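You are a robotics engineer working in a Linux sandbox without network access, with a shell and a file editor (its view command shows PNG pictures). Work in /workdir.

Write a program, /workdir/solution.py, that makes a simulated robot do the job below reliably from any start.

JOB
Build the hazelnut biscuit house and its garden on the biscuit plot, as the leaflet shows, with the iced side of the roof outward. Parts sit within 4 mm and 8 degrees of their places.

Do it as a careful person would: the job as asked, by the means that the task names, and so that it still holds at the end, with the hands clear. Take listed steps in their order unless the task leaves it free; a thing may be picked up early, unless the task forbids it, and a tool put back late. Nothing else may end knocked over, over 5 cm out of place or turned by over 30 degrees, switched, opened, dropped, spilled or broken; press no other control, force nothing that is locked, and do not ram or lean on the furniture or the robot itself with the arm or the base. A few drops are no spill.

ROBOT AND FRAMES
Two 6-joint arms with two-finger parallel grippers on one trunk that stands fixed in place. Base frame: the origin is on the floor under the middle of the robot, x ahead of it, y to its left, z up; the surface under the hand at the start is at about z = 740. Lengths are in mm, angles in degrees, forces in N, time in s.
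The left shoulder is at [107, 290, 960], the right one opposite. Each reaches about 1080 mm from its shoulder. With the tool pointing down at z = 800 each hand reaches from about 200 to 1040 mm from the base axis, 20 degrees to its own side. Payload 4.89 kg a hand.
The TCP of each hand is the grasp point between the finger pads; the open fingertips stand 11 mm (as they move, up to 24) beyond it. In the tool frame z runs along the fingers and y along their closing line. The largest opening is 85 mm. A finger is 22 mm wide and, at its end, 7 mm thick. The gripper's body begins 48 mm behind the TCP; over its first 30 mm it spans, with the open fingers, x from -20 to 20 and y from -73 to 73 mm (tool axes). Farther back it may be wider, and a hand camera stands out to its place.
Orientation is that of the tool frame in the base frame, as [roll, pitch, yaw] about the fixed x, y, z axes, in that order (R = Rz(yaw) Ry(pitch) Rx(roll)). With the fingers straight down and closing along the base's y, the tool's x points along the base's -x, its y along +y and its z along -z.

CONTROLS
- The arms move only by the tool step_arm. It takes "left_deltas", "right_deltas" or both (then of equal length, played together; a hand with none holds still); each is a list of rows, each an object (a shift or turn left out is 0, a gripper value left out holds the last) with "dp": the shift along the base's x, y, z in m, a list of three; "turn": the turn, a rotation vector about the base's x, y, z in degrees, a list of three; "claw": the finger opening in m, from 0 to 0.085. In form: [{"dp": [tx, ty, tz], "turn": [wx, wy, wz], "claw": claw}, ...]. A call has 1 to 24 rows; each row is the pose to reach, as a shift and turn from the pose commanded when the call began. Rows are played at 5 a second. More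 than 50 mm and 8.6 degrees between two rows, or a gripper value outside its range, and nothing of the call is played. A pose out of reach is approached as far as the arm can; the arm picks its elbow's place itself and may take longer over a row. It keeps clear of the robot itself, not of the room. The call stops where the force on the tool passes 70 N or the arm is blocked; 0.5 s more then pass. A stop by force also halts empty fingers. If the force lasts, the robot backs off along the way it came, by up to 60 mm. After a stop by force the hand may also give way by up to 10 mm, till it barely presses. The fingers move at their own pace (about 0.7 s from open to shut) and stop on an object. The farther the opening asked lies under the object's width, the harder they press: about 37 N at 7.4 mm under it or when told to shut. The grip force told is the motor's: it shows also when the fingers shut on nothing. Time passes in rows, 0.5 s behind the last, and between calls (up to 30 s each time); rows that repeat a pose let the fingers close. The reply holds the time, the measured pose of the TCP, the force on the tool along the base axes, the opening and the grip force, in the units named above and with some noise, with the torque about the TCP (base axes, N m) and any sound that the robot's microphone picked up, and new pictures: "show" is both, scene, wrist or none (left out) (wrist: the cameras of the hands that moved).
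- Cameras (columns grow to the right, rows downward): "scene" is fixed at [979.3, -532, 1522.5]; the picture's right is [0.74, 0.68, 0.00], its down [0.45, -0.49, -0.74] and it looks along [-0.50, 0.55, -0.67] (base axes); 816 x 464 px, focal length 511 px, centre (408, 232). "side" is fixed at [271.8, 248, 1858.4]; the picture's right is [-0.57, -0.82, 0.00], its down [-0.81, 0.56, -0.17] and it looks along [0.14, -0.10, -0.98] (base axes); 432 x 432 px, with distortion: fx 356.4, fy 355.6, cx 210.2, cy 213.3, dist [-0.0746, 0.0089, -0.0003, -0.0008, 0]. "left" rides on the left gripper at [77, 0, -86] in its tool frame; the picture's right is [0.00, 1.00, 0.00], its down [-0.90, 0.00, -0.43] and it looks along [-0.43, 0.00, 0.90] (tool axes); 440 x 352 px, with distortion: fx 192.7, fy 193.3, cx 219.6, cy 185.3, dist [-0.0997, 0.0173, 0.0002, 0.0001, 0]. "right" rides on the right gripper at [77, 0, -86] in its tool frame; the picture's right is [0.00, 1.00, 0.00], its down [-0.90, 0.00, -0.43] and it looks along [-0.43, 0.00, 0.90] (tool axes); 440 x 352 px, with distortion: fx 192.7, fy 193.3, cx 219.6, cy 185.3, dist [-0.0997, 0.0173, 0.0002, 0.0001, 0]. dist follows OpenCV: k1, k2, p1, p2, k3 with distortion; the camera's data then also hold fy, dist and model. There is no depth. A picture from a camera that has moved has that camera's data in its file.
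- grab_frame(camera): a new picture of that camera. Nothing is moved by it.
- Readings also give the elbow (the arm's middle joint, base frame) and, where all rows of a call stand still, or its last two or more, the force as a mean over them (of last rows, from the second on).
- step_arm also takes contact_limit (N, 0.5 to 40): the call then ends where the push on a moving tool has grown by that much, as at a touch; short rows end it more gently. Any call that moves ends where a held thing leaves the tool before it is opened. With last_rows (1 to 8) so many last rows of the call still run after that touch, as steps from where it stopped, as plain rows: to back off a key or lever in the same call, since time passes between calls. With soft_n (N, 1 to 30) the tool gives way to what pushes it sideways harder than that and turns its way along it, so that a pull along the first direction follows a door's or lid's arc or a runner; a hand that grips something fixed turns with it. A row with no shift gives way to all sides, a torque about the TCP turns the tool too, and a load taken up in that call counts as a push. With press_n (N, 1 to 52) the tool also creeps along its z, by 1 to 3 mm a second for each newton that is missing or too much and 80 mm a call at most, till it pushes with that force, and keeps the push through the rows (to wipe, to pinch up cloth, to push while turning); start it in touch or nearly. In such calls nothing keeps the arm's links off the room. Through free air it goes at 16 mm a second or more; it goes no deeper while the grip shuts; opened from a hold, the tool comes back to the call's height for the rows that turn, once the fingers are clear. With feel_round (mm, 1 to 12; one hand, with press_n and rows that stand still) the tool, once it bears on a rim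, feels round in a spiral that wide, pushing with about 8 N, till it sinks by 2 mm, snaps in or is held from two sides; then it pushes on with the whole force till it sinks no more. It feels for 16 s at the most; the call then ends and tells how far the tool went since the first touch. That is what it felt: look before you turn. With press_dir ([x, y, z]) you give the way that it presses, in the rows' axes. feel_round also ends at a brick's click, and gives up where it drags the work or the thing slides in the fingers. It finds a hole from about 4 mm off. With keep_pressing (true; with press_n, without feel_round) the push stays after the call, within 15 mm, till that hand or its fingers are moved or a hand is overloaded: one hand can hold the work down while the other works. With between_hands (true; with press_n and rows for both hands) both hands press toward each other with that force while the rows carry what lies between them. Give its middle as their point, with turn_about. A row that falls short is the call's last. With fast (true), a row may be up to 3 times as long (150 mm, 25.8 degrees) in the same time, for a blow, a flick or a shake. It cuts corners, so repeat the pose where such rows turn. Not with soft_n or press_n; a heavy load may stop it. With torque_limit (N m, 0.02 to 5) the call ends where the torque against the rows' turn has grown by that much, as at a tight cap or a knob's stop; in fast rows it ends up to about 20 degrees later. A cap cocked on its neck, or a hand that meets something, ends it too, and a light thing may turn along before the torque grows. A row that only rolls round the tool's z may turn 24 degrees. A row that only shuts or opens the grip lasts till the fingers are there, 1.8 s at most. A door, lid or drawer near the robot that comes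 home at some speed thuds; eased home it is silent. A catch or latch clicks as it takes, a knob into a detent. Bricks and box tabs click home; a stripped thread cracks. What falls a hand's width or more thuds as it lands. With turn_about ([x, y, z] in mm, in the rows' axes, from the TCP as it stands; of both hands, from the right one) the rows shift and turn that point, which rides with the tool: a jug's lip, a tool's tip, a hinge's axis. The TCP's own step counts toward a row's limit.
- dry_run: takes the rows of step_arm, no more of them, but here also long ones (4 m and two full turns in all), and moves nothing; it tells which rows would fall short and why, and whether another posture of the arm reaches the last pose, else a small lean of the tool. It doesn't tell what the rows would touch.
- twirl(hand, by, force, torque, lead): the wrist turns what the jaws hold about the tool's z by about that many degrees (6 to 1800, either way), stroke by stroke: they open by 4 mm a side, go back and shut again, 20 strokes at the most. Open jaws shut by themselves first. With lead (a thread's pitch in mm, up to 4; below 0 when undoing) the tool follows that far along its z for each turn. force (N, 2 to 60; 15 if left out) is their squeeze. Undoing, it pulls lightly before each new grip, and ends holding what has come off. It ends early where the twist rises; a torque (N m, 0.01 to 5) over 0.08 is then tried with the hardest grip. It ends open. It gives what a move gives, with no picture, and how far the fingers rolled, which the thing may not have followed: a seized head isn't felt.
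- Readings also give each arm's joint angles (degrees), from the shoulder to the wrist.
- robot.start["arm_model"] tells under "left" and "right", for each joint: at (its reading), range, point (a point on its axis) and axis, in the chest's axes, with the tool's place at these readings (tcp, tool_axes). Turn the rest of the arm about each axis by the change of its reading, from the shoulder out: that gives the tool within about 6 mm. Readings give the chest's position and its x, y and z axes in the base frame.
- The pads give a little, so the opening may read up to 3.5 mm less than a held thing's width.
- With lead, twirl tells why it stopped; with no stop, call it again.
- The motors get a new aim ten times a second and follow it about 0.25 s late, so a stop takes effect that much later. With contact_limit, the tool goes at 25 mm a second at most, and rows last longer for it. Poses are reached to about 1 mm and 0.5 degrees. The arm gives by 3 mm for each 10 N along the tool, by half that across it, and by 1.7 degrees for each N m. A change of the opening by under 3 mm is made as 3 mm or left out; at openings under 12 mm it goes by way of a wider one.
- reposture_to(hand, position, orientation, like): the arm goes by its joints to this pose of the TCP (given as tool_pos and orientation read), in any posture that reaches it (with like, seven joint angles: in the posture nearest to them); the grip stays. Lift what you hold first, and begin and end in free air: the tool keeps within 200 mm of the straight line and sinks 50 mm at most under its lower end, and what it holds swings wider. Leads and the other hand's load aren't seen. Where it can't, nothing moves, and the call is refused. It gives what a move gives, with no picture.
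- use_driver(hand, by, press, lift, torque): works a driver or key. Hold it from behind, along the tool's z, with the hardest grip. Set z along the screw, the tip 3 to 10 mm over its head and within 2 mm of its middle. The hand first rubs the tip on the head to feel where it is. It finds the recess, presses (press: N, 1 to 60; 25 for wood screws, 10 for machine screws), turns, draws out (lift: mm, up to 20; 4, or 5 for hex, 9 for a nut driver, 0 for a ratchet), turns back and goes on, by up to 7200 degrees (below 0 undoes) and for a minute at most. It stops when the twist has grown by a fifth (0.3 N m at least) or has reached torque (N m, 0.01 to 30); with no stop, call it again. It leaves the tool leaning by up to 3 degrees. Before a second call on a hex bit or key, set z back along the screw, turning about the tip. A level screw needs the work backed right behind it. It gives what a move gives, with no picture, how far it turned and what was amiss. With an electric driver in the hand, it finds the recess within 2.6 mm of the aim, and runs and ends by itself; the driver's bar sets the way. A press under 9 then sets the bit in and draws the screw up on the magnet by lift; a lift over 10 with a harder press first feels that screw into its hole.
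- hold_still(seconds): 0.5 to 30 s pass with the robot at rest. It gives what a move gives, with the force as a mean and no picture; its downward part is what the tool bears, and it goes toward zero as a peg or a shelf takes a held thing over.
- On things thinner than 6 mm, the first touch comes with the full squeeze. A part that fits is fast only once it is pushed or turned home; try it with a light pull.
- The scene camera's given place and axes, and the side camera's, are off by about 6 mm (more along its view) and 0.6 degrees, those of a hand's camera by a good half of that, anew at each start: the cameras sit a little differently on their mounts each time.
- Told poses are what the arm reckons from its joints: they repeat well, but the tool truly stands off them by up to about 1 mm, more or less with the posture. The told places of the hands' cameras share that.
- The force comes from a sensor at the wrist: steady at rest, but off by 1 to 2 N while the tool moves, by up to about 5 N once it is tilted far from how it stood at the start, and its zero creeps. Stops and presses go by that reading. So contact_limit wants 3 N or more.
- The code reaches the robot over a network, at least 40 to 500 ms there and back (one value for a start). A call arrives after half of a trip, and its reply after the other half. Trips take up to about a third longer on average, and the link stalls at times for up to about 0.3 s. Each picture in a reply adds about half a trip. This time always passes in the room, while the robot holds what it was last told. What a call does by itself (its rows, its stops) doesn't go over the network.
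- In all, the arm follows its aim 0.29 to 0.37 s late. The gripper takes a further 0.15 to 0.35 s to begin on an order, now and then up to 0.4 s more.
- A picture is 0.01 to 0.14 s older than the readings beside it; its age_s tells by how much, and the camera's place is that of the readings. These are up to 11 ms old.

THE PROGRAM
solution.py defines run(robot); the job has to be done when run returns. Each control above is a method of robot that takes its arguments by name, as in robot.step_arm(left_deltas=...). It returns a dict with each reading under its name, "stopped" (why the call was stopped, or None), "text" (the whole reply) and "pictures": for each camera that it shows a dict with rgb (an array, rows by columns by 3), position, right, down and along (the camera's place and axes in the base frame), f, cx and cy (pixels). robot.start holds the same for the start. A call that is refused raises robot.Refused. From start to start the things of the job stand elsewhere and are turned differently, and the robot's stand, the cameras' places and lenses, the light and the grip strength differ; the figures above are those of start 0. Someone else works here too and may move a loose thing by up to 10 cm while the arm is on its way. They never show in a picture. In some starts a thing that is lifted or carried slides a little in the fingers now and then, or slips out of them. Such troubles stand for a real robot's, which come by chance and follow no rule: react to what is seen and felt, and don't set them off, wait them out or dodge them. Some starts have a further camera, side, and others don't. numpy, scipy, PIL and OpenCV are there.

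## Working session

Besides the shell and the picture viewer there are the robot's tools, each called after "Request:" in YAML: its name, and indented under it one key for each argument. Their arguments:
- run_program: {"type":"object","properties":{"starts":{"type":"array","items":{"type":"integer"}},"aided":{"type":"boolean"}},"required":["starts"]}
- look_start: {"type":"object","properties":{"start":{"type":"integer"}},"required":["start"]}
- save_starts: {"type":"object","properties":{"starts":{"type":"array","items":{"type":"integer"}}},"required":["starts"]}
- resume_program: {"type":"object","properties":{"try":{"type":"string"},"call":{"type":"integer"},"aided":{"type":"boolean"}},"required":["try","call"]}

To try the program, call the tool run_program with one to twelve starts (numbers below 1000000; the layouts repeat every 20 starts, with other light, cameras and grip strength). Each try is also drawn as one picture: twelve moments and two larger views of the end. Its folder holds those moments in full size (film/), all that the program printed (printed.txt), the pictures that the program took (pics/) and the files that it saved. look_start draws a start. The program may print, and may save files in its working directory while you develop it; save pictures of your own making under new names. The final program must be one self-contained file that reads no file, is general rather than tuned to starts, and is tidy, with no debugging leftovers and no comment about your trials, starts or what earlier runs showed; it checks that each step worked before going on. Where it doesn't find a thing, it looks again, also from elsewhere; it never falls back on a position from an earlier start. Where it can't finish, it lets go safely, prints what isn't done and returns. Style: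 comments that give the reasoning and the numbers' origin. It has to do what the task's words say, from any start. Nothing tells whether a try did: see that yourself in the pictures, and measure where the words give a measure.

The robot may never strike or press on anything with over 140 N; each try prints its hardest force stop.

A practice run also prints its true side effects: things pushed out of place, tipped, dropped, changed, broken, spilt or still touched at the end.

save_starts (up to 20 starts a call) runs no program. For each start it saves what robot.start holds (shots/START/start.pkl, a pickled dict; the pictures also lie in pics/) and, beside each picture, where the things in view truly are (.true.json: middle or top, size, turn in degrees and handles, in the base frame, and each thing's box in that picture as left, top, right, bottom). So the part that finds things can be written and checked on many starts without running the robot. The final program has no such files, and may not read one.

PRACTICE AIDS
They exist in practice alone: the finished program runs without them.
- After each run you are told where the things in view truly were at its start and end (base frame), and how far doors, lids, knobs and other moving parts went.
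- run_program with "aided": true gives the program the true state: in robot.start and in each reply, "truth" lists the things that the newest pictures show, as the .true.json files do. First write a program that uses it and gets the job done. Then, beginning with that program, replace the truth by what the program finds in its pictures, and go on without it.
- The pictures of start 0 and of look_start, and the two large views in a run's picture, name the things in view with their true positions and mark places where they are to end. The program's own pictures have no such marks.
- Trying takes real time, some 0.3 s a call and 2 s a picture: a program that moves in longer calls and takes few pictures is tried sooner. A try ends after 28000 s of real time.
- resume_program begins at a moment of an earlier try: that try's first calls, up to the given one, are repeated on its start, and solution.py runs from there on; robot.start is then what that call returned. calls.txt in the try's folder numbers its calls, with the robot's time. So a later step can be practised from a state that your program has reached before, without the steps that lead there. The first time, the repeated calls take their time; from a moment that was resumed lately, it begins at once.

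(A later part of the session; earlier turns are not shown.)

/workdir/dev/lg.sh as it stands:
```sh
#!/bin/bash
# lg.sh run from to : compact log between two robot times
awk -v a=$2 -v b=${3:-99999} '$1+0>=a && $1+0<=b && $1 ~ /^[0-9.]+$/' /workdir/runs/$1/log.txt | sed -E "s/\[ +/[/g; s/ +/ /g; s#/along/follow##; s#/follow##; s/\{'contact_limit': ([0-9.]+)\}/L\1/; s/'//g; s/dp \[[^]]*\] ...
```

```bash
cd /workdir/dev; cat parts/80_build.py
```

```text
# ----------------------------------------------------------------------------- building

# Where to try, across and along the pads, after landing on a rim.  Slots are 1 mm wider than the
# panels and their tabs are chamfered lengthwise; the rods have half a millimetre all round.
PANEL_PROBES = [(0, 0), (0, 0), (0.7, 0), (-0.7, 0), (0, 1.2), (0, -1.2), (1.4, 0), (-1.4, 0), (0.9, 1.5),
                (-0.9, -1.5), (0.9, -1.5), (-0.9, 1.5), (2.1, 0), (-2.1, 0), (0, 3), (0, -3), (0, 0)]
ROD_PROBES = [(0, 0), (0, 1.1), (0, -1.1), (0.9, 0.55), (-0.9, -0.55), (0.9, -0.55), (-0.9, 0.55), (0, 0),
              *ring(0, 0, 2.0, 10), (0, 0), *ring(0, 0, 3.0, 14)]
# The squeeze that is enough for the hollow wafer rods, and how far under their width the jaws may be asked.
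GRIPS = {"roll": (0.75, 1.3), "chimney": (1.9, 1.6)}


class Builder(Planner):
    def grip(self, hand, kind, grasp):
        """Closes the jaws a little more at each try, till they hold the part lightly.

        Asked a millimetre under a thing's width they give 2 to 5 N.  From about 1.4 mm on they may
        give eight times that, and biscuit dents at 27 N: so only weak jaws are asked for more.
        """
        enough, most = GRIPS.get(kind, (3.0, 3.5))
        under, last = 1.0, -1.0
        while True:
            hand.fingers(grasp.width - under)
            if hand.squeeze < last + 0.5:           # the first tries also push the part to the middle
                under += 0.25
            last = hand.squeeze
            if last > enough or under > most:
                hand.firmness = last
                return last > enough / 2 and hand.opening < grasp.width + 3
            hand.fingers(grasp.open)

    def seize(self, hold, body):
        """Looks closely at a part, in a rack, loose or in the other hand, then comes down on it and grips it."""
        scene, (_, hand, grasp, tool) = self.scene, hold
        screens = self.other(hand).bodies()[1:] if self.other(hand).load else []
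        rack, entry = scene.rack_of(body)
        views = self.close_views(hand, tool, grasp.open)
        self.failed.append(tool)
        fit = self.fit_spare(views, body, screens) if views else None
        if fit is None or fit.support < 0.3:
            if fit is None or screens or (rack is not None and self.rack_has_moved(rack)):
                raise Trouble(f"the {body.kind} is not seen where it should be")
            raise Astray(f"the {body.kind} is not where it was", body)
        seen, obstacles = body.at(fit.pose), scene.among(scene.bodies([body]) + screens)
        if body.kind == "roof" and entry is not None and icing(views, seen, obstacles.bodies) < -0.05:
            entry.pose = entry.pose @ turn(z=180)
            raise Trouble("the roof panel faces the other way")
        if body in scene.loose:
            body.pose = seen.pose = settled(seen, obstacles).pose
        tool = seen.pose @ grasp.pose
        if obstacles.clearance(tool, grasp.open) < -1:
            why = f"there is no room for the fingers at the {body.kind}"
            raise Trouble(why) if entry is None else Astray(why, body)
        above = grasp.backed(tool, grasp.stand_off(body.kind))
        if screens:
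            hand.straight(above @ shift(z=-15), above, claw=grasp.open)
        else:
            self.travel(hand, above, grasp.open)
        for aside in (0, 1, -1, 2, -2, 3.2, -3.2) if body in scene.loose else (0,):
            goal = tool @ shift(y=aside)            # a finger may land on the rim of a hole or a gap
            hand.feel((grasp.backed(goal, 9), 20), (goal, 10 if body in scene.loose else 20), limit=4)
            if np.linalg.norm((hand.pose - goal)[:3, 3]) < 2:
                break
            hand.straight(above, speed=40)
        else:
            raise Trouble(f"the fingers met something on their way to the {body.kind}")
        if not self.grip(hand, body.kind, grasp):
            hand.fingers(grasp.open)
            hand.straight(above)
            raise Trouble(f"the {body.kind} was not gripped")
        self.failed.pop()
        # The pads square the part up; only within their plane does it stay as it stood.
        meant = inverse(grasp.pose)
        by, spin = between(meant, inverse(hand.pose) @ seen.pose)
        hand.load, hand.home = part(body.kind, moved(meant, by * (1, 0, 1), spin * (0, 1, 0))), hand.pose
        scene.take(body)

    def pick(self, hold, body):
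        """Grips a part and lifts it: straight up, unless it lies under something."""
        hand, loose = hold.hand, body in self.scene.loose
        self.seize(hold, body)
        obstacles, points = self.scene.obstacles(), carry(hand.held.pose, body.shape.points)

        def room(way):
            return way[2] + sum(min(3.0, obstacles.clearance(moved(hand.pose, by * way), hand.opening),
                                    *(other.distance(points + by * way).min() for other in obstacles.bodies))
                                for by in (5, 12, 22, 35))

        ways = [UP, -hand.pose[:3, 2]] + [unit(np.append(aside, 1)) for aside in ring(0, 0, 1, 8)]
        hand.straight(moved(hand.pose, (max(ways, key=room) if loose else UP) * max(hand.depth + 13, 30)), speed=60)

    def hand_over(self, give, take):
        giver = give.hand
        self.bring(giver, give.tool)
        self.seize(take, giver.held)
        giver.fingers(give.grasp.open)
        clear = give.grasp.backed(giver.pose, give.grasp.stand_off(take.hand.load.kind) + 10)
        giver.straight(clear, clear @ shift(z=-70), speed=80)

    def fetch(self, step):
        """Gets a spare part into a hand so that it can be placed; fallen ones first, as they lie in the way."""
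        scene = self.scene
        spares = [body for body in scene.spares() if body.kind == step.kind]
        fallen = [body for body in spares if body in scene.loose][:1]
        placings = self.placings(step, fallen)
        choice = self.direct(fallen or spares, placings)
        if choice is not None:
            body, pick, placing = choice
            self.pick(pick, body)
            return placing
        if not fallen:
            raise Trouble(f"no hold fits on the {step.kind}")
        return self.rescue(fallen[0], placings)

    def rescue(self, body, placings):
        """Passes a fallen part from hand to hand; if it lies too cramped for that, moves it first."""
        for hand in self.hands:
            self.park(hand)
        picks = self.rescues(body)
        choice = self.relay(body, picks, placings)
        if choice is not None:
            pick, give, take, placing = choice
            self.pick(pick, body)
            self.hand_over(give, take)
            return placing
        choice = self.clearing(body, picks, placings)
        if choice is not None:
            pick, spot = choice
            self.pick(pick, body)
            pick.hand.home = spot
            raise Trouble(f"the {body.kind} has to be laid down at a better spot")
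        choice = self.sliding(body, placings)
        if choice is not None:
            self.slide(body, *choice)
        raise Astray(f"no hold fits on the {body.kind} as it lay", body)

    def slide(self, body, hand, tool, by):
        """Presses lightly on a part with shut fingers and draws it along; rubber grips it better than the table."""
        self.travel(hand, tool @ shift(z=-25), 0)
        hand.feel((tool @ shift(z=-5), 20), (tool @ shift(z=10), 8), limit=3)
        start, rows = hand.pose, int(np.linalg.norm(by) / 6) + 1
        hand.follow([moved(start, by * k / rows) for k in range(rows + 1)], press_n=4, press_dir=[0, 0, -1])
        body.pose = moved(body.pose, (hand.pose - start)[:3, 3] * (1, 1, 0))
        hand.straight(moved(hand.pose, UP * 30), speed=60)

    def insert(self, hand, step, target):
        """Lowers the held part into its place; where it lands on a rim, it tries a little to the side."""
        out, shut, guessed = self.scene.plot[:3, :3] @ step.way_out, hand.opening, 0.0
        # The camera of the other hand can tell how a panel sits in the fingers, but the dark door
        # hardly shows against them.
        watched = step.kind not in RODS and step.kind != "door"

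        def left():
            # A roof panel that lands on its pegs gives way by prying the jaws apart, 2.4 mm for each one.
            pried = 2.4 * max(hand.opening - shut, 0) if step.kind == "roof" else 0
            return (hand.held.pose - target)[:3, 3] @ out + pried

        for a, b in ROD_PROBES if step.kind in RODS else PANEL_PROBES:
            goal = target @ inverse(hand.load.pose)
            goal = moved(goal, a * goal[:3, 1] + b * unit(np.cross(goal[:3, 1], out)))
            # Slowly where the rim would be met, since a hard touch pushes the part up between the pads.
            hand.feel((moved(goal, out * (step.entry + 3)), 20), (moved(goal, out * (step.entry - 2.5)), 5),
                      (moved(goal, -out * (1.5 + min(abs(guessed), 3))), 12), limit=3)
            if left() < min(2.0, step.entry / 4) or step.entry == 0:
                return
            if step.kind == "roof":
                hand.straight(moved(hand.pose, out * (step.entry + 4)), speed=40)
                self.watch(hand)
                continue
            measured = watched and self.watch(hand)
            if not measured and left() > step.entry - 2.5:
                # Taken for the rim, the touch tells how far the part has slid.
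                guessed += left() - step.entry
                hand.load.pose = inverse(hand.pose) @ moved(hand.held.pose, out * (step.entry - left()))
            elif 2 < left() < step.entry - 2.5:
                hand.feel((moved(hand.pose, -out * (left() + 1)), 10), limit=8)
                if measured:
                    self.watch(hand)
            if left() < 2.5:
                return
            hand.straight(moved(hand.pose, out * max(step.entry + 3 - left(), 12)), speed=40)
        raise Trouble(f"the {step.name} does not go in")

    def let_go(self, hand, slack):
        depth = hand.depth
        hand.fingers(hand.opening + slack)
        hand.straight(hand.pose @ shift(z=-depth - 12), speed=40)

    def put_down(self, hand):
        """Sets a held part down where it was gripped, or under that spot, and counts it as lost."""
        try:
            hand.straight(moved(hand.pose, UP * (hand.depth + 20)), speed=60)
            self.bring(hand, moved(hand.home, UP * 30))
        except Astray:
            raise
        except Trouble as trouble:
            print(f"Setting the {hand.load.kind} down where the hand is: {trouble}.")
        lowest = carry(hand.held.pose, hand.load.shape.points)[:, 2].min()
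        hand.feel((moved(hand.pose, UP * (TABLE - lowest)), 15), limit=3)
        self.scene.lost.append(hand.held)
        self.let_go(hand, 7)

    def free_hands(self):
        for hand in self.hands:
            if hand.load is not None:
                self.put_down(hand)
        for hand in self.hands:
            if hand.opening < 78:
                hand.fingers(hand.opening + 5)
            self.back_off(hand)

    def build(self, step):
        scene, plan = self.scene, step.after(self.scene.built)
        _, hand, grasp, tool = self.fetch(plan)
        # The symmetric twin of the place that suits this hold, and the part as that twin sees it.
        target = inverse(scene.plot) @ tool @ inverse(grasp.pose)
        hand.load.pose = min((hand.load.pose @ flip for flip in symmetries(hand.load)),
                             key=lambda pose: abs((pose @ grasp.pose)[:3, :3] - np.eye(3)).sum())
        above = scene.plot[:3, :3] @ step.way_out * (plan.entry + max(hand.depth + 5, 16))
        self.bring(hand, moved(scene.plot @ target @ inverse(hand.load.pose), above))
        if not self.sight_plot([hand.view()], [hand.held]):
            self.put_down(hand)
            self.seek_plot()
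            raise Trouble("the plot was not where it should be")
        self.insert(hand, plan, scene.plot @ target)
        tool = hand.pose
        self.let_go(hand, plan.slack)
        scene.built[step] = step.place
        self.review(self.close_views(hand, tool, grasp.open), step)

    def check(self, bearing):
        """Looks at all that is built from four sides."""
        views = self.look_about(carry(self.scene.plot, (0, 0, 30)), 270, 38, bearing)
        self.sight_plot(views)
        self.review(views)

    def work(self):
        """Does the leaflet's steps in their order; a part that falls is found and picked up again."""
        scene, tries, upset, checked = self.scene, collections.Counter(), False, False

        def attempt(task, most):
            tries[task] += 1
            if tries[task] > most:
                raise Stuck
            return tries[task] - 1

        while True:
            step = next((step for step in STEPS if step not in scene.built), None)
            try:
                if upset:
                    attempt(("free", step), 40)
                    self.free_hands()
                    upset = False
                if scene.lost:
                    self.find(scene.lost[-1], attempt((scene.lost[-1], tries[step]), 3))
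                elif step is not None:
                    attempt(step, 12)
                    self.build(step)
                    checked = False
                elif not checked:
                    self.check(45 + 45 * attempt("check", 6))
                    checked = True
                else:
                    return
            except Trouble as trouble:
                print(f"{'Last check' if step is None else step.name.capitalize()}: {trouble}.")
                if isinstance(trouble, Astray):
                    scene.mislay(trouble.body)
                upset = True

    def withdraw(self):
        """Sets down what is still held and takes both hands away."""
        for _ in range(3):
            try:
                if any(hand.load is not None for hand in self.hands):
                    self.free_hands()
                for hand in self.hands:
                    self.park(hand)
                return
            except Trouble as trouble:
                print(f"Withdrawing: {trouble}.")


def run(robot):
    builder = Builder(robot)
    try:
        builder.survey()
        builder.work()
    except Stuck:
        print("Giving up after repeated tries.")
    except Trouble as trouble:
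        print(f"Giving up: {trouble}.")
    builder.withdraw()
    missing = [step.name for step in STEPS if step not in builder.scene.built]
    print("Not done: " + ", ".join(missing) + "." if missing else "The house and its garden are built.")
```

```bash
cd /workdir/dev; W=260 ./lg.sh 028_start118 265 330; cat parts/40_arm.py
```

```text
 265.9 #132 picture 42 left build/close_views/views/view
 265.9 ===== left roof panel
 265.9 #133 l travel 18 -> [349.7 430.1 1100.2] [179.9 0. 179.9] F [-0.1 -0.3 -0.3] w 85.2 0.0 
 270.8 #134 r views 14 -> [488.6 -224.2 899.3] [180. 0.1 -90.7] F [-1. -0.6 0. ] w 20.8 0.0 
 274.3 #135 picture 43 right seize/close_views/views/view
 274.3 #136 r views 5 -> [579.6 -225.3 899.2] [179.9 0.1 -90.7] F [-0.7 0.2 -0.1] w 20.8 0.1 
 276.2 #137 picture 44 right seize/close_views/views/view
 276.2 icing 0.1
 276.2 #138 r travel 5 -> [532.9 -260.3 877.6] [-179.7 -0.2 -90.7] F [-0.7 0.1 0.6] w 20.8 0.1 
 278.3 #139 r seize/feel 11 L4 -> [532.9 -259.8 838. ] [179.9 0.1 -90.6] F [-1.1 -0.4 0.3] w 20.8 0.2 
 281.2 #140 r grip/fingers 2 -> [532.9 -259.8 838.1] [180. 0.1 -90.6] F [-0.8 -0.3 0.2] w 6.8 5.0 
 282.7 #141 r straight 5 -> [533.5 -259. 881.5] [179.9 0.1 -90.6] F [-0.6 -0.3 -1.4] w 6.8 4.5 
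 284.4 #142 r bring 20 -> [473.3 -19. 910.2] [135.2 0.3 -1.8] F [-3.2 -0.5 -2.2] w 6.8 4.8 
 289.5 #143 picture 45 right run/work/build/view
 289.5 #144 r insert/feel 20 L3 -> [473.7 8.8 884.7] [134.8 0. -1.7] F [-3. -1.9 -0.2] w 7.2 4.9 TOUCH 17
 293.6 #145 r straight 4 -> [474.1 -2.7 895.8] [134.9 -0.1 -1.8] F [-3. -0.4 -2.6] w 6.8 5.5 
 295.1 #165 l watch 16 -> [390.6 -40.3 968.5] [-145.7 50.2 -118.4] F [-2.4 -0.6 5.4] w 85.2 0.1 
 305.3 #166 picture 46 left build/insert/watch/view
 305.3 #167 r insert/feel 14 L3 -> [471.8 9.2 882. ] [134.9 -0.1 -1.8] F [-2.9 -0.3 -2.1] w 6.8 4.5 TOUCH 12
 308.7 #168 r straight 4 -> [471.7 -2.5 893.5] [134.9 -0.1 -1.8] F [-2.5 0.1 -2.1] w 6.8 4.5 
 310.2 #169 picture 47 left build/insert/watch/view
 310.2 #170 r insert/feel 14 L3 -> [472.4 8.4 882.7] [134.9 -0.7 -1. ] F [-2.6 -0.2 -2.3] w 6.8 4.7 TOUCH 12
 313.6 #171 r straight 4 -> [471.8 -2.5 894. ] [134.9 -0.7 -1. ] F [-2.3 0.1 -2.2] w 6.8 5.1 
 315.1 #172 picture 48 left build/insert/watch/view
 315.1 #173 r insert/feel 14 L3 -> [471.9 15. 875.9] [134.9 -1.4 -1. ] F [-2.7 -0.6 -1.3] w 6.8 4.6 TOUCH 14
 319.2 #174 r let_go/fingers 2 -> [471.9 15. 876. ] [134.9 -1.4 -1. ] F [-2.6 -0.8 -1.2] w 11.6 0.0 
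 320.5 #175 r straight 7 -> [471.5 46.3 907.9] [135. -1.4 -1. ] F [-2.8 -0.7 -1.2] w 11.6 0.2 
 322.6 #176 l travel 16 -> [387.9 -7.7 977.6] [-152.6 48.6 -125.3] F [-2.1 -1.5 5.3] w 85.2 0.0 
 323.9 !!!!! TROUBLE the arm fell short
 323.9 NOTE Left roof panel: the arm fell short.
 323.9 #177 r free_hands/fingers 2 -> [471.5 46.2 907.8] [134.9 -1.4 -1. ] F [-2.5 -0.5 -1.2] w 16.8 0.0 
 325.5 #178 r straight 9 -> [471.5 46.2 907.8] [134.9 -1.4 -1. ] F [-2.6 -0.7 -1.4] w 16.8 0.1 
 326.4 !!!!! TROUBLE the arm fell short
 326.4 NOTE Right roof panel: the arm fell short.
 326.4 #179 r free_hands/fingers 2 -> [471.5 46.2 907.8] [134.9 -1.4 -1. ] F [-2.6 -0.8 -1.5] w 21.6 0.1 
 327.9 #180 r straight 9 -> [471.5 46.2 907.8] [134.9 -1.4 -1. ] F [-2.7 -0.6 -1.7] w 21.6 0.0 
 328.8 !!!!! TROUBLE the arm fell short
 328.8 NOTE Right roof panel: the arm fell short.
 328.8 #181 r free_hands/fingers 2 -> [471.5 46.2 907.8] [134.9 -1.4 -1. ] F [-2.7 -0.7 -1.1] w 26.8 0.2 

# ----------------------------------------------------------------------------- the arms

DOWN = frame(axes=np.diag([-1.0, 1.0, -1.0]))
CAMERA = frame((77, 0, -86), np.array([[0, 1, 0], [-0.9026, 0, -0.4306], [-0.4306, 0, 0.9026]]).T)
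ROW_TIME = 0.2
TURN_SPEED = 40.0       # degrees a second, just under the 8.6 that a row may turn


class Trouble(Exception):
    """A step went wrong in a way that looking and trying again may mend."""


class Stuck(Exception):
    """Trying again has not helped."""


class Astray(Trouble):
    """A part is no longer where it was believed to be; `body` is that belief."""

    def __init__(self, why, body):
        super().__init__(why)
        self.body = body


def stance_poses(stances):
    """Tool poses of stances: place, lean (a level rotation vector) and heading."""
    stances = np.atleast_2d(stances)
    zero = np.zeros(len(stances))
    spin = (Rotation.from_rotvec(np.c_[stances[:, 3:5], zero], degrees=True)
            * Rotation.from_rotvec(np.c_[zero, zero, stances[:, 5]], degrees=True))
    poses = np.tile(np.eye(4), (len(stances), 1, 1))
    poses[:, :3, :3], poses[:, :3, 3] = spin.as_matrix() @ DOWN[:3, :3], stances[:, :3]
    return poses


def paced(stances, speed):
    """Rows along a line of stances: easing in and out, and slow at bends, which the arm would cut."""
    def lengths(line):
        steps = np.diff(line, axis=0)
        spin = np.linalg.norm(steps[:, 3:5], axis=1) + abs(steps[:, 5])
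        return steps, np.maximum(np.linalg.norm(steps[:, :3], axis=1), spin * speed / TURN_SPEED)

    def resampled(line, marks, at):
        return np.array([np.interp(at, marks, column) for column in line.T]).T

    stances = np.asarray(stances, float)
    run = np.append(0, np.cumsum(lengths(stances)[1] + 1e-6))
    dense = resampled(stances, run, np.linspace(0, run[-1], int(run[-1] / 3) + 3))
    steps, length = lengths(dense)
    heading = steps[:, :3] / np.maximum(length, 1e-6)[:, None]
    bend = np.linalg.norm(np.diff(heading, axis=0), axis=1)
    limit = np.minimum(speed, np.r_[30, 60 / np.maximum(bend, 1e-3), 30])
    run = np.append(0, np.cumsum(length))
    limit = np.sqrt(np.min(limit[None] ** 2 + 2 * 500 * abs(run[:, None] - run[None]), axis=1))
    time = np.append(0, np.cumsum(2 * length / (limit[1:] + limit[:-1]) + 1e-9))
    return list(stance_poses(resampled(dense, time, np.linspace(0, time[-1], int(time[-1] / ROW_TIME) + 2)[1:])))


class Hand:
    """One arm with its gripper and camera.  All moves are reckoned from the measured pose."""

    def __init__(self, robot, side, readings):
        self.robot, self.side, self.readings = robot, side, readings
        self.sign = 1 if side == "left" else -1
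        self.mount, self.tint = np.eye(4), np.zeros(2)
        self.load = None                            # the held part, posed in the tool frame
        self.home, self.firmness = None, 0.0        # the pose at which it was gripped, and the squeeze then
        model = robot.start["arm_model"][side]
        self.real = [k for k, axis in enumerate(model["axis"]) if any(axis)]
        self.at, self.ranges, self.pivots, self.axes = (
            np.array(model[key], float)[self.real] for key in ("at", "range", "point", "axis"))
        self.chest = frame(readings["chest position"], np.array(readings["chest axes"], float).T)
        self.tool = frame(model["tcp"], np.array(model["tool_axes"], float).T)

    @property
    def pose(self):
        axes = Rotation.from_euler("xyz", self.readings[self.side + "_orientation"], degrees=True).as_matrix()
        return frame(self.readings[self.side + "_tool_pos"], axes)

    @property
    def opening(self):
        return self.readings[self.side + "_gripper_width"]

    @property
    def squeeze(self):
        return self.readings[self.side + "_gripper_force"]

    @property
    def joints(self):
        return np.array(self.readings[self.side + "_joint angles"], float)[self.real]

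    def chain(self, joints):
        """The tool's pose, and a point on each joint's axis with that axis."""
        pose, pivots, axes = self.chest, [], []
        for pivot, axis, angle in zip(self.pivots, self.axes, joints - self.at):
            pivots.append(carry(pose, pivot))
            axes.append(pose[:3, :3] @ axis)
            spin = turn(*(axis * angle))
            pose = pose @ frame(pivot - spin[:3, :3] @ pivot, spin[:3, :3])
        return pose @ self.tool, np.array(pivots), np.array(axes)

    def solve(self, pose):
        """Joint angles for a pose in the start's posture, or None if they come near a limit."""
        joints = self.at.copy()
        for _ in range(30):
            tool, pivots, axes = self.chain(joints)
            spin = cv2.Rodrigues(pose[:3, :3] @ tool[:3, :3].T)[0].ravel()
            miss = np.append((pose[:3, 3] - tool[:3, 3]) / 300, spin)
            if abs(miss).max() < 0.004:
                joints[5] = (joints[5] + 180) % 360 - 180
                inside = (joints > self.ranges[:, 0] + 2.5).all() and (joints < self.ranges[:, 1] - 2.5).all()
                # The arm is unsteady with the elbow stretched or the wrist's axes in line, and it
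                # meets itself with the elbow folded or the shoulder far back.
                steady = 10 < joints[2] < 152 and 22 < abs(joints[4]) < 158 and joints[1] > -50
                return joints if inside and steady else None
            slopes = np.hstack([np.cross(axes, tool[:3, 3] - pivots) / 300, axes]).T
            step = np.degrees(np.linalg.solve(slopes.T @ slopes + 1e-3 * np.eye(6), slopes.T @ miss))
            joints = joints + step / max(1.0, abs(step[:5]).max() / 25, abs(step[5]) / 60)
        return None

    def strain(self, *poses):
        """0 for poses in easy reach, more as the elbow stretches or the last joint nears its stop."""
        joints = [self.solve(pose) for pose in poses]
        if any(angles is None for angles in joints):
            return np.inf
        return max(max(40 - angles[2], 0) / 4 + max(abs(angles[5]) - 150, 0) / 4 for angles in joints)

    def links(self, joints):
        """Points along the arm from the elbow to the gripper; the links are about 50 mm in radius."""
        tool, pivots, _ = self.chain(joints)
        corners = [*pivots[2:5], pivots[5] - 100 * tool[:3, 2], pivots[5]]
        return np.vstack([np.linspace(a, b, int(np.linalg.norm(b - a) / 35) + 2)
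                          for a, b in zip(corners, corners[1:])])

    def bodies(self, pose=None):
        """The hand and what it holds."""
        pose = self.pose if pose is None else pose
        held = [] if self.load is None else [self.load.at(pose @ self.load.pose)]
        return held + [Body("hand", shape, pose) for shape in gripper_shapes(round(self.opening))]

    def stance(self, pose=None):
        """A pose as a stance, its heading counted so that the last joint stays off its stop."""
        joints = self.joints if pose is None else self.solve(pose)
        if joints is None:
            raise Trouble("out of reach")
        pose = self.pose if pose is None else pose
        axis = np.cross([0, 0, 1], -pose[:3, 2])
        lean = unit(axis) * np.degrees(np.arctan2(np.linalg.norm(axis), -pose[2, 2]))
        level = turn(*-lean) @ pose @ DOWN
        heading, near = np.degrees(np.arctan2(level[1, 0], level[0, 0])), self.sign * (joints[5] - joints[0])
        return np.r_[pose[:3, 3], lean[:2], near + (heading - near + 180) % 360 - 180]

    @property
    def held(self):
        return self.load.at(self.pose @ self.load.pose)

    @property
    def depth(self):
        """How far the held part reaches up between the fingers."""
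        points = carry(self.load.pose, self.load.shape.points)
        return fingertip(self.opening) - points[abs(points[:, 0]) < 14, 2].min(initial=20.0)

    def rows(self, poses, claw=None):
        steps = [between(self.pose, pose) for pose in poses]
        grip = {} if claw is None else {"claw": min(float(claw), 85.0) / 1000}
        return {self.side + "_deltas": [{"dp": (by / 1000).tolist(), "turn": spin.tolist(), **grip}
                                        for by, spin in steps]}

    def gets_through(self, poses):
        """Whether the robot would take these poses without meeting itself."""
        poses = [poses[round(k)] for k in np.linspace(0, len(poses) - 1, min(len(poses), 24))]
        return "fall short" not in self.robot.dry_run(**self.rows(poses))["text"]

    def follow(self, poses, claw=None, **options):
        """Plays rows; False if a touch or an overload ended them."""
        for first in range(0, len(poses), 24):
            try:
                self.readings.update(self.robot.step_arm(**self.rows(poses[first:first + 24], claw), **options))
            except self.robot.Refused as refusal:
                raise Trouble(f"a move was refused ({refusal})") from refusal
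            stopped = self.readings["stopped"]
            if self.load is not None and ("left the tool" in str(stopped) or self.squeeze < (self.firmness - 1) / 5):
                body, self.load = self.held, None
                raise Astray(f"the {body.kind} slipped out of the fingers", body)
            if stopped:
                return False
        return True

    def along(self, stances, speed, claw=None):
        rows = paced(stances, speed)
        if not self.follow(rows + rows[-1:], claw):
            done = np.argmin([np.linalg.norm(np.hstack(between(self.pose, row))) for row in rows])
            self.follow(rows[:done][::-1][:8])
            raise Trouble("the arm was stopped on its way")
        if np.linalg.norm(between(self.pose, rows[-1])[0]) > 6:
            raise Trouble("the arm fell short")

    def straight(self, *poses, speed=100.0, claw=None):
        self.along([self.stance()] + [self.stance(pose) for pose in poses], speed, claw)

    def feel(self, *legs, limit=4.0):
        """Goes straight to each (pose, speed) till it touches something; True if it got through untouched.

        A stop takes 0.3 s and the arm pushes back with 3.3 N a millimetre, so each 10 mm/s
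        may add 10 N to the limit.
        """
        rows = [self.pose]
        for goal, speed in legs:
            start = rows[-1]
            by, spin = between(start, goal)
            count = int(max(np.linalg.norm(by) / (speed * ROW_TIME), np.linalg.norm(spin) / 2)) + 1
            rows += [moved(start, by * k / count, spin * k / count) for k in range(1, count + 1)]
        return self.follow(rows[1:], contact_limit=limit)

    def fingers(self, claw):
        self.load = None
        for _ in range(3):                          # a part that the pads touch and lose ends the call early
            if self.follow([self.pose] * 2, claw):
                return

    def view(self, picture=None):
        picture = picture or self.robot.grab_frame(camera=self.side)["pictures"][self.side]
        return View(picture, self.mount, [(self.pose, self.opening)], self.tint)


def viewpoint(target, distance, heading=0.0, lean=(0, 0), above=18.0):
    """The tool pose that has a target in the clear upper part of its camera's picture."""
    pose = stance_poses([0, 0, 0, *lean, heading])[0]
    sight = carry(pose @ CAMERA @ turn(above), [0, 0, distance])
    return moved(pose, np.asarray(target) - sight)
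```

```bash
cd /workdir/dev; grep -n "#17[4-8] \|#23[0-9] " ../runs/028_start118/log.txt | cut -c1-420; sed -n '174,180p' ../runs/028_start118/calls.txt | cut -c1-400; cat parts/70_move.py; ls ../runs/028_start118
```

```text
204:  319.2    #174 r let_go/fingers/follow 2 dp [0. 0. 0.]  -> [471.9  15.  876. ] [134.9  -1.4  -1. ] F [-2.6 -0.8 -1.2] w 11.6 0.0  
205:  320.5    #175 r straight/along/follow 7 dp [-0.22 31.28 31.16]  -> [471.5  46.3 907.9] [135.   -1.4  -1. ] F [-2.8 -0.7 -1.2] w 11.6 0.2  
206:  322.6    #176 l travel/along/follow 16 dp [-40.7 470.1 131.5]  -> [387.9  -7.7 977.6] [-152.6   48.6 -125.3] F [-2.1 -1.5  5.3] w 85.2 0.0  
209:  323.9    #177 r free_hands/fingers/follow 2 dp [0. 0. 0.]  -> [471.5  46.2 907.8] [134.9  -1.4  -1. ] F [-2.5 -0.5 -1.2] w 16.8 0.0  
210:  325.5    #178 r straight/along/follow 9 dp [-0.22 31.88 71.75]  -> [471.5  46.2 907.8] [134.9  -1.4  -1. ] F [-2.6 -0.7 -1.4] w 16.8 0.1  
340:  380.7    #230 r straight/along/follow 9 dp [-0.22 31.88 71.75]  -> [471.5  46.2 907.8] [134.9  -1.4  -1. ] F [-2.4 -0.5 -1.4] w 81.6 0.1  
344:  381.6    #231 r travel/along/follow 24 dp [ -99.09 -388.35  156.74]  -> [449.9 -50.8 956.8] [149.8 -23.8 -40.8] F [-0.8  1.8 -2.1] w 85.2 0.0 stopped in row 9 (left hand): the force on the tool passed its limit at 79 N (the readings are from after the stop) (hand on the other arm); the commanded pose is now the measured one 
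347:  384.0    #232 r travel/along/follow 24 dp [ -99.9 -379.2  143.2]  -> [ 349.5 -429.4 1100.3] [-178.2   -0.3 -179.1] F [-0.5 -0.3 -0.6] w 85.2 0.1  
348:  389.6    #233 l travel/along/follow 15 dp [-23.9 455.7 118.9]  -> [ 349.5  429.8 1100.2] [-179.7   -0.1  179.7] F [ 0.3 -0.7 -0.3] w 85.2 0.0  
174 320.5 s step_arm
175 322.6 s step_arm
176 323.9 s step_arm
177 325.5 s step_arm
178 326.4 s step_arm
179 327.9 s step_arm
180 328.8 s step_arm

# ----------------------------------------------------------------------------- both arms together

LINK_RADIUS = 55.0


class Arms:
    def __init__(self, robot):
        readings = dict(robot.start)
        self.robot, self.scene = robot, Scene()
        self.hands = [Hand(robot, side, readings) for side in ("right", "left")]

    def other(self, hand):
        return self.hands[hand is self.hands[0]]

    def way(self, hand, pose, claw=None):
        """A way for an empty hand over all that stands on the table and round the other hand, or None."""
        other, opening, obstacles = self.other(hand), max(hand.opening, claw or 0), self.scene.obstacles()
        start, goal = hand.stance(), hand.stance(pose)
        if other.load is None:                      # it is parked
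            return obstacles.free_way(start, goal, opening)
        near = self.scene.among(other.bodies())
        least = min(8.0, near.clearance(hand.pose, opening) - 1)
        closer = min(start, goal, key=lambda stance: np.linalg.norm(stance[:3] - other.pose[:3, 3]))
        back = -stance_poses(closer)[0, :3, 2]
        for detour in (0 * UP, 100 * back, 120 * UP, (0, 150 * hand.sign, 50), 200 * back, (-120, 150 * hand.sign, 100)):
            via = closer + np.append(detour, (0, 0, 0))
            way = np.vstack([obstacles.free_way(start, via, opening), obstacles.free_way(via, goal, opening)])
            poses = paced(way, 100)
            if (hand.solve(stance_poses(via)[0]) is not None
                    and min(near.clearance(pose, opening) for pose in poses) >= least and hand.gets_through(poses)):
                return way
        return None

    def travel(self, hand, pose, claw=None):
        way = self.way(hand, pose, claw)
        if way is None:
            raise Trouble("one arm is in the other's way")
        hand.along(way, 200, claw)

    def park(self, hand):
        pose = stance_poses([350, 430 * hand.sign, TABLE + 360, 0, 0, 0])[0]
        if hand.load is None and np.linalg.norm(between(hand.pose, pose)[0]) > 20:
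            self.travel(hand, pose, 85)

    def bring(self, hand, pose):
        self.park(self.other(hand))
        hand.along(self.scene.obstacles().low_way(hand, pose), 120)

    def back_off(self, hand):
        """Draws an empty hand back along its fingers and up, away from whatever lies about them."""
        if hand.pose[2, 3] < TABLE + 220:
            back = hand.pose @ shift(z=-45)
            hand.straight(*(pose for pose in (back, moved(back, (0, 0, 40))) if hand.solve(pose) is not None), speed=60)

    def usable(self, hand, pose, opening, obstacles, gap):
        joints = hand.solve(pose)
        return (joints is not None and obstacles.clearance(pose, opening) >= gap
                and obstacles.arm_clear(hand.links(joints)))

    def apart(self, hand, pose, other_pose):
        """The least gap that two tool poses leave between an arm and the other arm or its gripper."""
        joints = hand.solve(pose), self.other(hand).solve(other_pose)
        if joints[0] is None or joints[1] is None:
            return -1.0
        links = hand.links(joints[0]), self.other(hand).links(joints[1])
        grippers = [carry(tool, gripper_points(40)[::5]) for tool in (pose, other_pose)]
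        return min(cdist(*links).min() - LINK_RADIUS, cdist(links[0], grippers[1]).min(),
                   cdist(links[1], grippers[0]).min()) - LINK_RADIUS

calls.txt
events.pkl
film
film.png
log.txt
pics
printed.txt
solution.py
```

View /workdir/runs/028_start118/film.png

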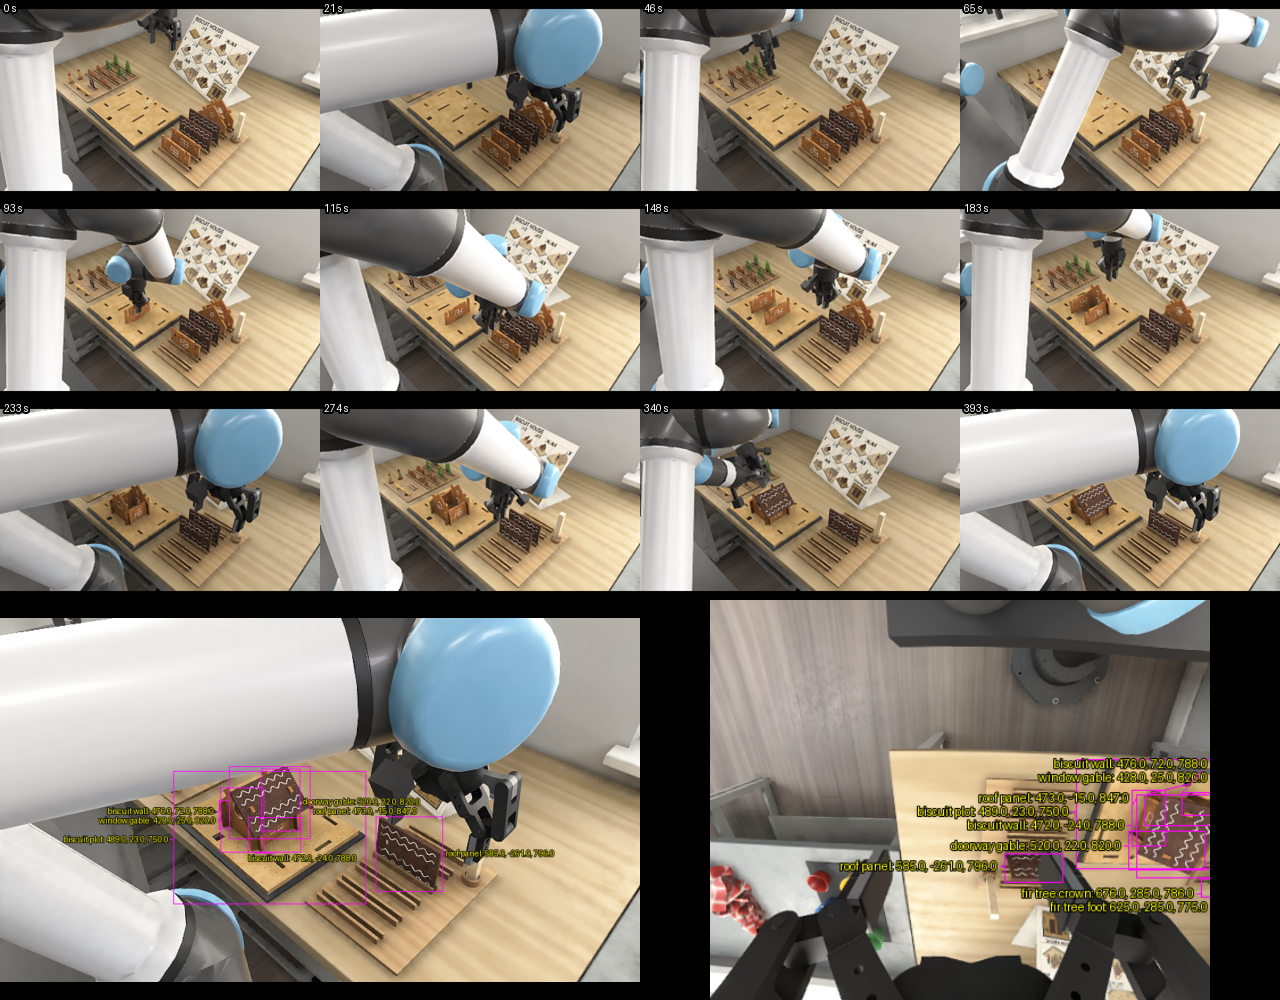

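```bash
cd /workdir/dev; cat parts/75_look.py
```

```text
# ----------------------------------------------------------------------------- looking

class Eyes(Arms):
    def views(self, hand, poses, claw=None):
        """Pictures from those of the poses that the hand can take, each raised if need be."""
        self.park(self.other(hand))
        obstacles, views = self.scene.obstacles(), []
        for pose in poses:
            for raised in (moved(pose, (0, 0, lift)) for lift in (0, 15, 30, 50, 80)):
                if self.usable(hand, raised, claw or hand.opening, obstacles, 12):
                    way = self.way(hand, raised, claw)
                    if way is not None:
                        hand.along(way, 200, claw)
                        views.append(hand.view())
                        break
        return views

    def look_about(self, target, distance, lean, bearing=0):
        """Pictures of a place from above and from four sides, by the hand that has more of them in reach."""
        obstacles, poses = self.scene.obstacles(), {hand: [] for hand in self.hands}
        for hand, spin in itertools.product(self.hands, [(0, 0)] + arc(0, 0, lean, bearing + np.arange(0, 360, 90))):
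            options = (viewpoint(target, distance + more, heading, share * np.array(spin))
                       for share, more in ((1, 0), (1, 60), (0.6, 30)) for heading in (0, -50, 50, -100, 100))
            poses[hand] += itertools.islice(
                (pose for pose in options if self.usable(hand, pose, 85, obstacles, 19) and hand.strain(pose) < 4), 1)
        hand = max(self.hands, key=lambda hand: len(poses[hand]) + hand.sign * target[1] / 1000)
        return self.views(hand, poses[hand], 85)

    def close_views(self, hand, tool, claw):
        """Pictures from either side of a tool pose, and from further spots till there are two."""
        side = 1 if carry(inverse(tool), hand.pose[:3, 3])[1] > 0 else -1
        views = []
        for x, y, z in ((-35, 45, -60), (-35, -45, -60), (-35, 0, -70), (-35, 90, -80), (-35, -90, -80), (0, 0, -120)):
            if len(views) < 2:
                views += self.views(hand, [tool @ shift(x, side * y, z)], claw)
        return views

    def survey(self):
        """Finds the plot and the racks, first in the start's pictures, then in others from high up."""
        scene = self.scene
        views = [hand.view(self.robot.start["pictures"][hand.side]) for hand in self.hands]
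        for ahead, bearing in ((520, 0), (680, 35), (None, -35)):
            scene.plot, _ = locate(views, [Body("plot", BISCUIT, np.eye(4))], plot_pattern(), PLOT_TOP)
            scene.racks = [locate(views, parts, parts_pattern(parts), RACK_FLOOR)[0] for parts in scene.packed]
            try:
                for index in (1, 0):
                    self.calibrate(self.hands[index])
                    self.survey_rack(index, bearing)
                return
            except Trouble as trouble:
                if ahead is None:
                    raise
                print(f"Looking again: {trouble}.")
            views = [view for hand in self.hands for view in self.views(
                hand, stance_poses([(ahead, hand.sign * y, TABLE + 350, 0, 0, 0) for y in (70, 330)]), 85)]

    def calibrate(self, hand):
        """Finds how the camera sits on a hand, from views of the plot at several headings and leans."""
        scene = self.scene
        poses = [viewpoint(scene.plot[:3, 3], *pose) for pose in (
            (270, -90, (0, 0)), (260, -45, (-20, 0)), (260, 0, (0, -20)), (210, 0, (0, 0)),
            (260, 45, (20, 0)), (270, 90, (0, 0)))]
        views = self.views(hand, poses)
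        plot = scene.ground()[:1]
        fit = Fit(views, plot, scene.bodies(plot), scene.plot)
        fit.refine((9, 9, 0, 0, 0, 5), (8, 5, 3, 2, 1.5), mount=(4, 4, 4, 0.6, 0.6, 0.6))
        if len(views) < 3 or fit.support < 0.7:
            raise Trouble("the plot is not clearly seen")
        hand.mount = hand.mount @ nudge(fit.step[6:])
        scene.plot = levelled(fit.pose, PLOT_TOP)
        hand.tint = hand.tint + colour_cast(views, scene.bodies())

    def fit_rack(self, views, index):
        scene = self.scene
        stock = scene.stock(index)
        fit = Fit(views, stock, scene.bodies(stock), scene.racks[index])
        return fit.search(span(12, 2), span(12, 2), [0], [0], [0], span(3, 1)).refine((3, 3, 1.5, 0, 0, 1))

    def survey_rack(self, index, bearing):
        """Measures a rack with the hand on its side, and sees which way the roof panels face."""
        scene = self.scene
        rack = scene.racks[index]
        across = (turn(z=bearing) @ rack)[:2, 1]
        views = self.views(self.hands[index], [viewpoint(carry(rack, (0, 0, 40)), 250, 0, lean * across)
                                               for lean in (-26, 26)])
        fit = self.fit_rack(views, index) if views else None
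        if fit is None or fit.support < 0.35:
            raise Trouble("a rack is not clearly seen")
        scene.racks[index] = levelled(fit.change() @ rack, RACK_FLOOR)
        for entry, roof in zip(scene.packed[index], scene.stock(index)):
            if roof.kind == "roof" and icing(views, roof, scene.bodies([roof])) < 0:
                entry.pose = entry.pose @ turn(z=180)

    def rack_has_moved(self, index):
        """Seeks a rack round its place, since someone may have shifted it."""
        scene, old = self.scene, self.scene.racks[index]
        views = self.look_about(old[:3, 3], 300, 25)
        pattern = parts_pattern(scene.packed[index])
        if not views or not pattern:
            return False
        before = self.fit_rack(views, index)
        scene.racks[index], _ = locate(views, scene.packed[index], pattern, RACK_FLOOR, old)
        after = self.fit_rack(views, index)
        if after.support > max(before.support + 0.15, 0.5):
            scene.racks[index] = levelled(after.change() @ scene.racks[index], RACK_FLOOR)
        else:
            scene.racks[index] = levelled(before.change() @ old, RACK_FLOOR) if before.support > 0.5 else old
        return np.linalg.norm((scene.racks[index] - old)[:3, 3]) > 3

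    def sight_plot(self, views, screens=()):
        """Takes the plot's pose as these views have it, since the arms' reckonings differ by a millimetre or two."""
        scene = self.scene
        plot = scene.ground()[:1]
        fit = Fit(views, plot, scene.bodies(plot) + list(screens), scene.plot)
        fit.refine((3, 3, 1, 0.15, 0.15, 1), (5, 3, 2, 1.5))
        if fit.seen > 40 and fit.support >= 0.5:
            scene.plot = levelled(fit.pose, PLOT_TOP)
        return fit.seen <= 40 or fit.support >= 0.5

    def seek_plot(self):
        scene = self.scene
        for distance, bearing in ((300, 0), (370, 45)):
            old, views = scene.plot, self.look_about(scene.plot[:3, 3], distance, 22, bearing)
            if self.sight_plot(views):
                return
            scene.plot, _ = locate(views, [Body("plot", BISCUIT, np.eye(4))], plot_pattern(), PLOT_TOP, old)
            if self.sight_plot(views):
                return
            scene.plot = old
        raise Trouble("the plot is not found")

    def fit_spare(self, views, body, screens=()):
        """The fit of a spare part near the pose that it is believed to have."""
        others = self.scene.bodies([body]) + list(screens)
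        if body in self.scene.loose:                # at most it has been nudged along the table
            fit = Fit(views, [body], others, frame(body.centre))
            return fit.search(span(6, 1), span(6, 1), [0], [0], [0], span(6, 3)).refine((3, 3, 0.7, 0.5, 0.5, 3))
        if screens:                                 # it is in the other hand
            fit = Fit(views, [body], others)
            fit.search(span(9, 1.5), span(1.5, 1.5), span(9, 1.5), span(8, 8), span(4, 4), [0])
            return fit.refine((3, 3, 3, 4, 4, 0 if body.kind in ("post", "roll") else 4))
        if body.kind == "roll":
            fit = Fit(views, [body], others)
            return fit.search(span(4, 1), span(4, 1), span(6, 2), [0], [0], [0]).refine((1.5, 1.5, 3, 1, 1, 0))
        fit = Fit(views, [body], others, body.pose @ shift(z=np.min(body.shape.points[:, 2])))
        if body.kind in RODS:
            return fit.search(span(5, 1), span(5, 1), [0], [0], [0], [0]).refine((2, 2, 1, 1, 1, 1))
        # A panel stands upright between its rails or leans on one of them.
        fit.search(span(6, 1), span(4, 1), [0], [-16, -13, -10, 0, 10, 13, 16], [0], [0])
        return fit.refine((3, 2, 1, 3 if fit.step[3] else 0.5, 0.5, 0.7))

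    def review(self, views, newest=None):
        """Counts those built parts as lost that the views do not show at their places."""
        scene = self.scene
        for step, body in zip(list(scene.built), scene.house()):
            fit = Fit(views, [body], scene.bodies([body]))
            if step is newest:                      # it may have stuck on its way in
                out = step.way_out @ step.place[:3, :3] * (step.entry + 1.5)
                fit.search(*(np.linspace(0, far, int(abs(far) / 1.5) + 1) for far in out), [0], [0], [0])
            fit.refine((2, 2, 2, 2, 2, 0 if body.kind in ("post", "roll") else 2))
            if step is newest:
                amiss = fit.seen < 15 or fit.support < 0.45 or not sits(body.at(fit.pose), body.pose)
            else:
                amiss = fit.seen > 15 + body.shape.radius and fit.support < 0.25    # a glimpse edge on tells nothing
            if amiss or (body.kind == "roof" and icing(views, body, scene.bodies([body])) < -0.05):
                print(f"The {step.name} is not seen at its place.")
                del scene.built[step]
                scene.lost.append(body)

    def find(self, body, rounds):
        """Searches for a lost part round its last place, and at later rounds further off."""
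        scene = self.scene
        places = [body.centre[:2]] + [body.centre[:2] + offset for offset in ring(0, 0, 230, 6)] * (rounds > 0)
        for place in places:
            views = self.look_about((*place, PLOT_TOP), 270, 30, 45 * rounds)
            if len(views) < 3:
                continue
            self.sight_plot(views)
            hints = [body] + scene.haunts(body.kind)
            fit = search(views, body.kind, scene.among(scene.bodies()), place, 170, hints)
            if credence(fit) < 0.3:
                continue
            seen = body.at(fit.pose)
            scene.lost.append(seen)                 # so that the hand keeps clear of it while it looks closer
            try:
                views += self.look_about(seen.centre, 180, 35, 45 * rounds + 45)
            finally:
                scene.lost.remove(seen)
            fit = search(views, body.kind, scene.among(scene.bodies()), seen.centre, 100, hints + [seen])
            if credence(fit) > 0.5 and fit.seen > 60:
                return self.accept(views, body, body.at(fit.pose))
        raise Trouble(f"the {body.kind} is not found")

    def accept(self, views, lost, seen):
        """Takes a part that has been found into the scene: as built if it sits at a place of its kind."""
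        scene = self.scene
        if seen.kind == "roof" and icing(views, seen, scene.bodies()) < 0:
            seen = seen.at(seen.pose @ turn(z=180))
        scene.lost.remove(lost)
        for step in STEPS:
            if step.kind == seen.kind and step not in scene.built and sits(seen, scene.plot @ step.place):
                scene.built[step] = step.place
                return
        scene.loose.append(settled(seen, scene.among(scene.bodies())))

    def lookout(self, hand):
        """The other hand's way to a pose from which it sees the held part well, or None."""
        watcher, load = self.other(hand), hand.held
        obstacles, screens = self.scene.obstacles(), self.scene.bodies() + hand.bodies()[1:]
        points = carry(load.pose, thinned(load.shape.points, 60))
        options = []
        for distance, lean, bearing in itertools.product((210, 270, 330), (30, 44, 58), ring(0, 0, 1, 18)):
            lean = lean * np.array(bearing)
            eye = carry(viewpoint(load.centre, distance, 0, lean), CAMERA[:3, 3])
            sight = points - eye
            seen = np.mean(first_hits(screens, eye, unit(sight))[0] > np.linalg.norm(sight, axis=1) - 1)
            facing = abs(unit(load.centre - eye) @ load.pose[:3, 1])
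            options.append((seen * facing * (250 / distance) ** 0.5, distance, lean))
        for _, distance, lean in sorted(options, key=lambda option: -option[0]):
            for heading in (0, -45, 45, -90, 90):
                pose = viewpoint(load.centre, distance, heading, lean)
                if self.apart(watcher, pose, hand.pose) > 45 and self.usable(watcher, pose, 85, obstacles, 19):
                    way = self.way(watcher, pose)
                    if way is not None:
                        return way
        return None

    def watch(self, hand):
        """Measures with the other hand's camera how a panel has slid and turned between the pads."""
        scene, watcher = self.scene, self.other(hand)
        if np.linalg.norm(carry(watcher.pose, CAMERA[:3, 3]) - hand.held.centre) > 360:
            way = self.lookout(hand)
            if way is None:
                return False
            watcher.along(way, 250)
        view, plot = watcher.view(), scene.ground()[:1]
        # The two arms disagree by a millimetre or so; the plot is the mark that they share.
        fit = Fit([view], plot, scene.bodies(plot) + hand.bodies())
        fit.refine((0,) * 6, mount=(1.5, 1.5, 1.5, 0.2, 0.2, 0.2))
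        view.mount = view.mount @ nudge(fit.step[6:])
        load, *gripper = hand.bodies()
        fit = Fit([view], [load], scene.bodies() + gripper, hand.pose @ shift(z=SHUT_TIP - 12))
        fit.search(span(8, 2), [0], np.arange(-12, hand.depth, 1.5), [0], span(24, 3), [0])
        fit.refine((2, 0.3, 3, 0.3, 3, 0.3))
        if fit.support < 0.6 or fit.seen < 20:
            return False
        hand.load.pose = inverse(hand.pose) @ fit.pose
        return True
```

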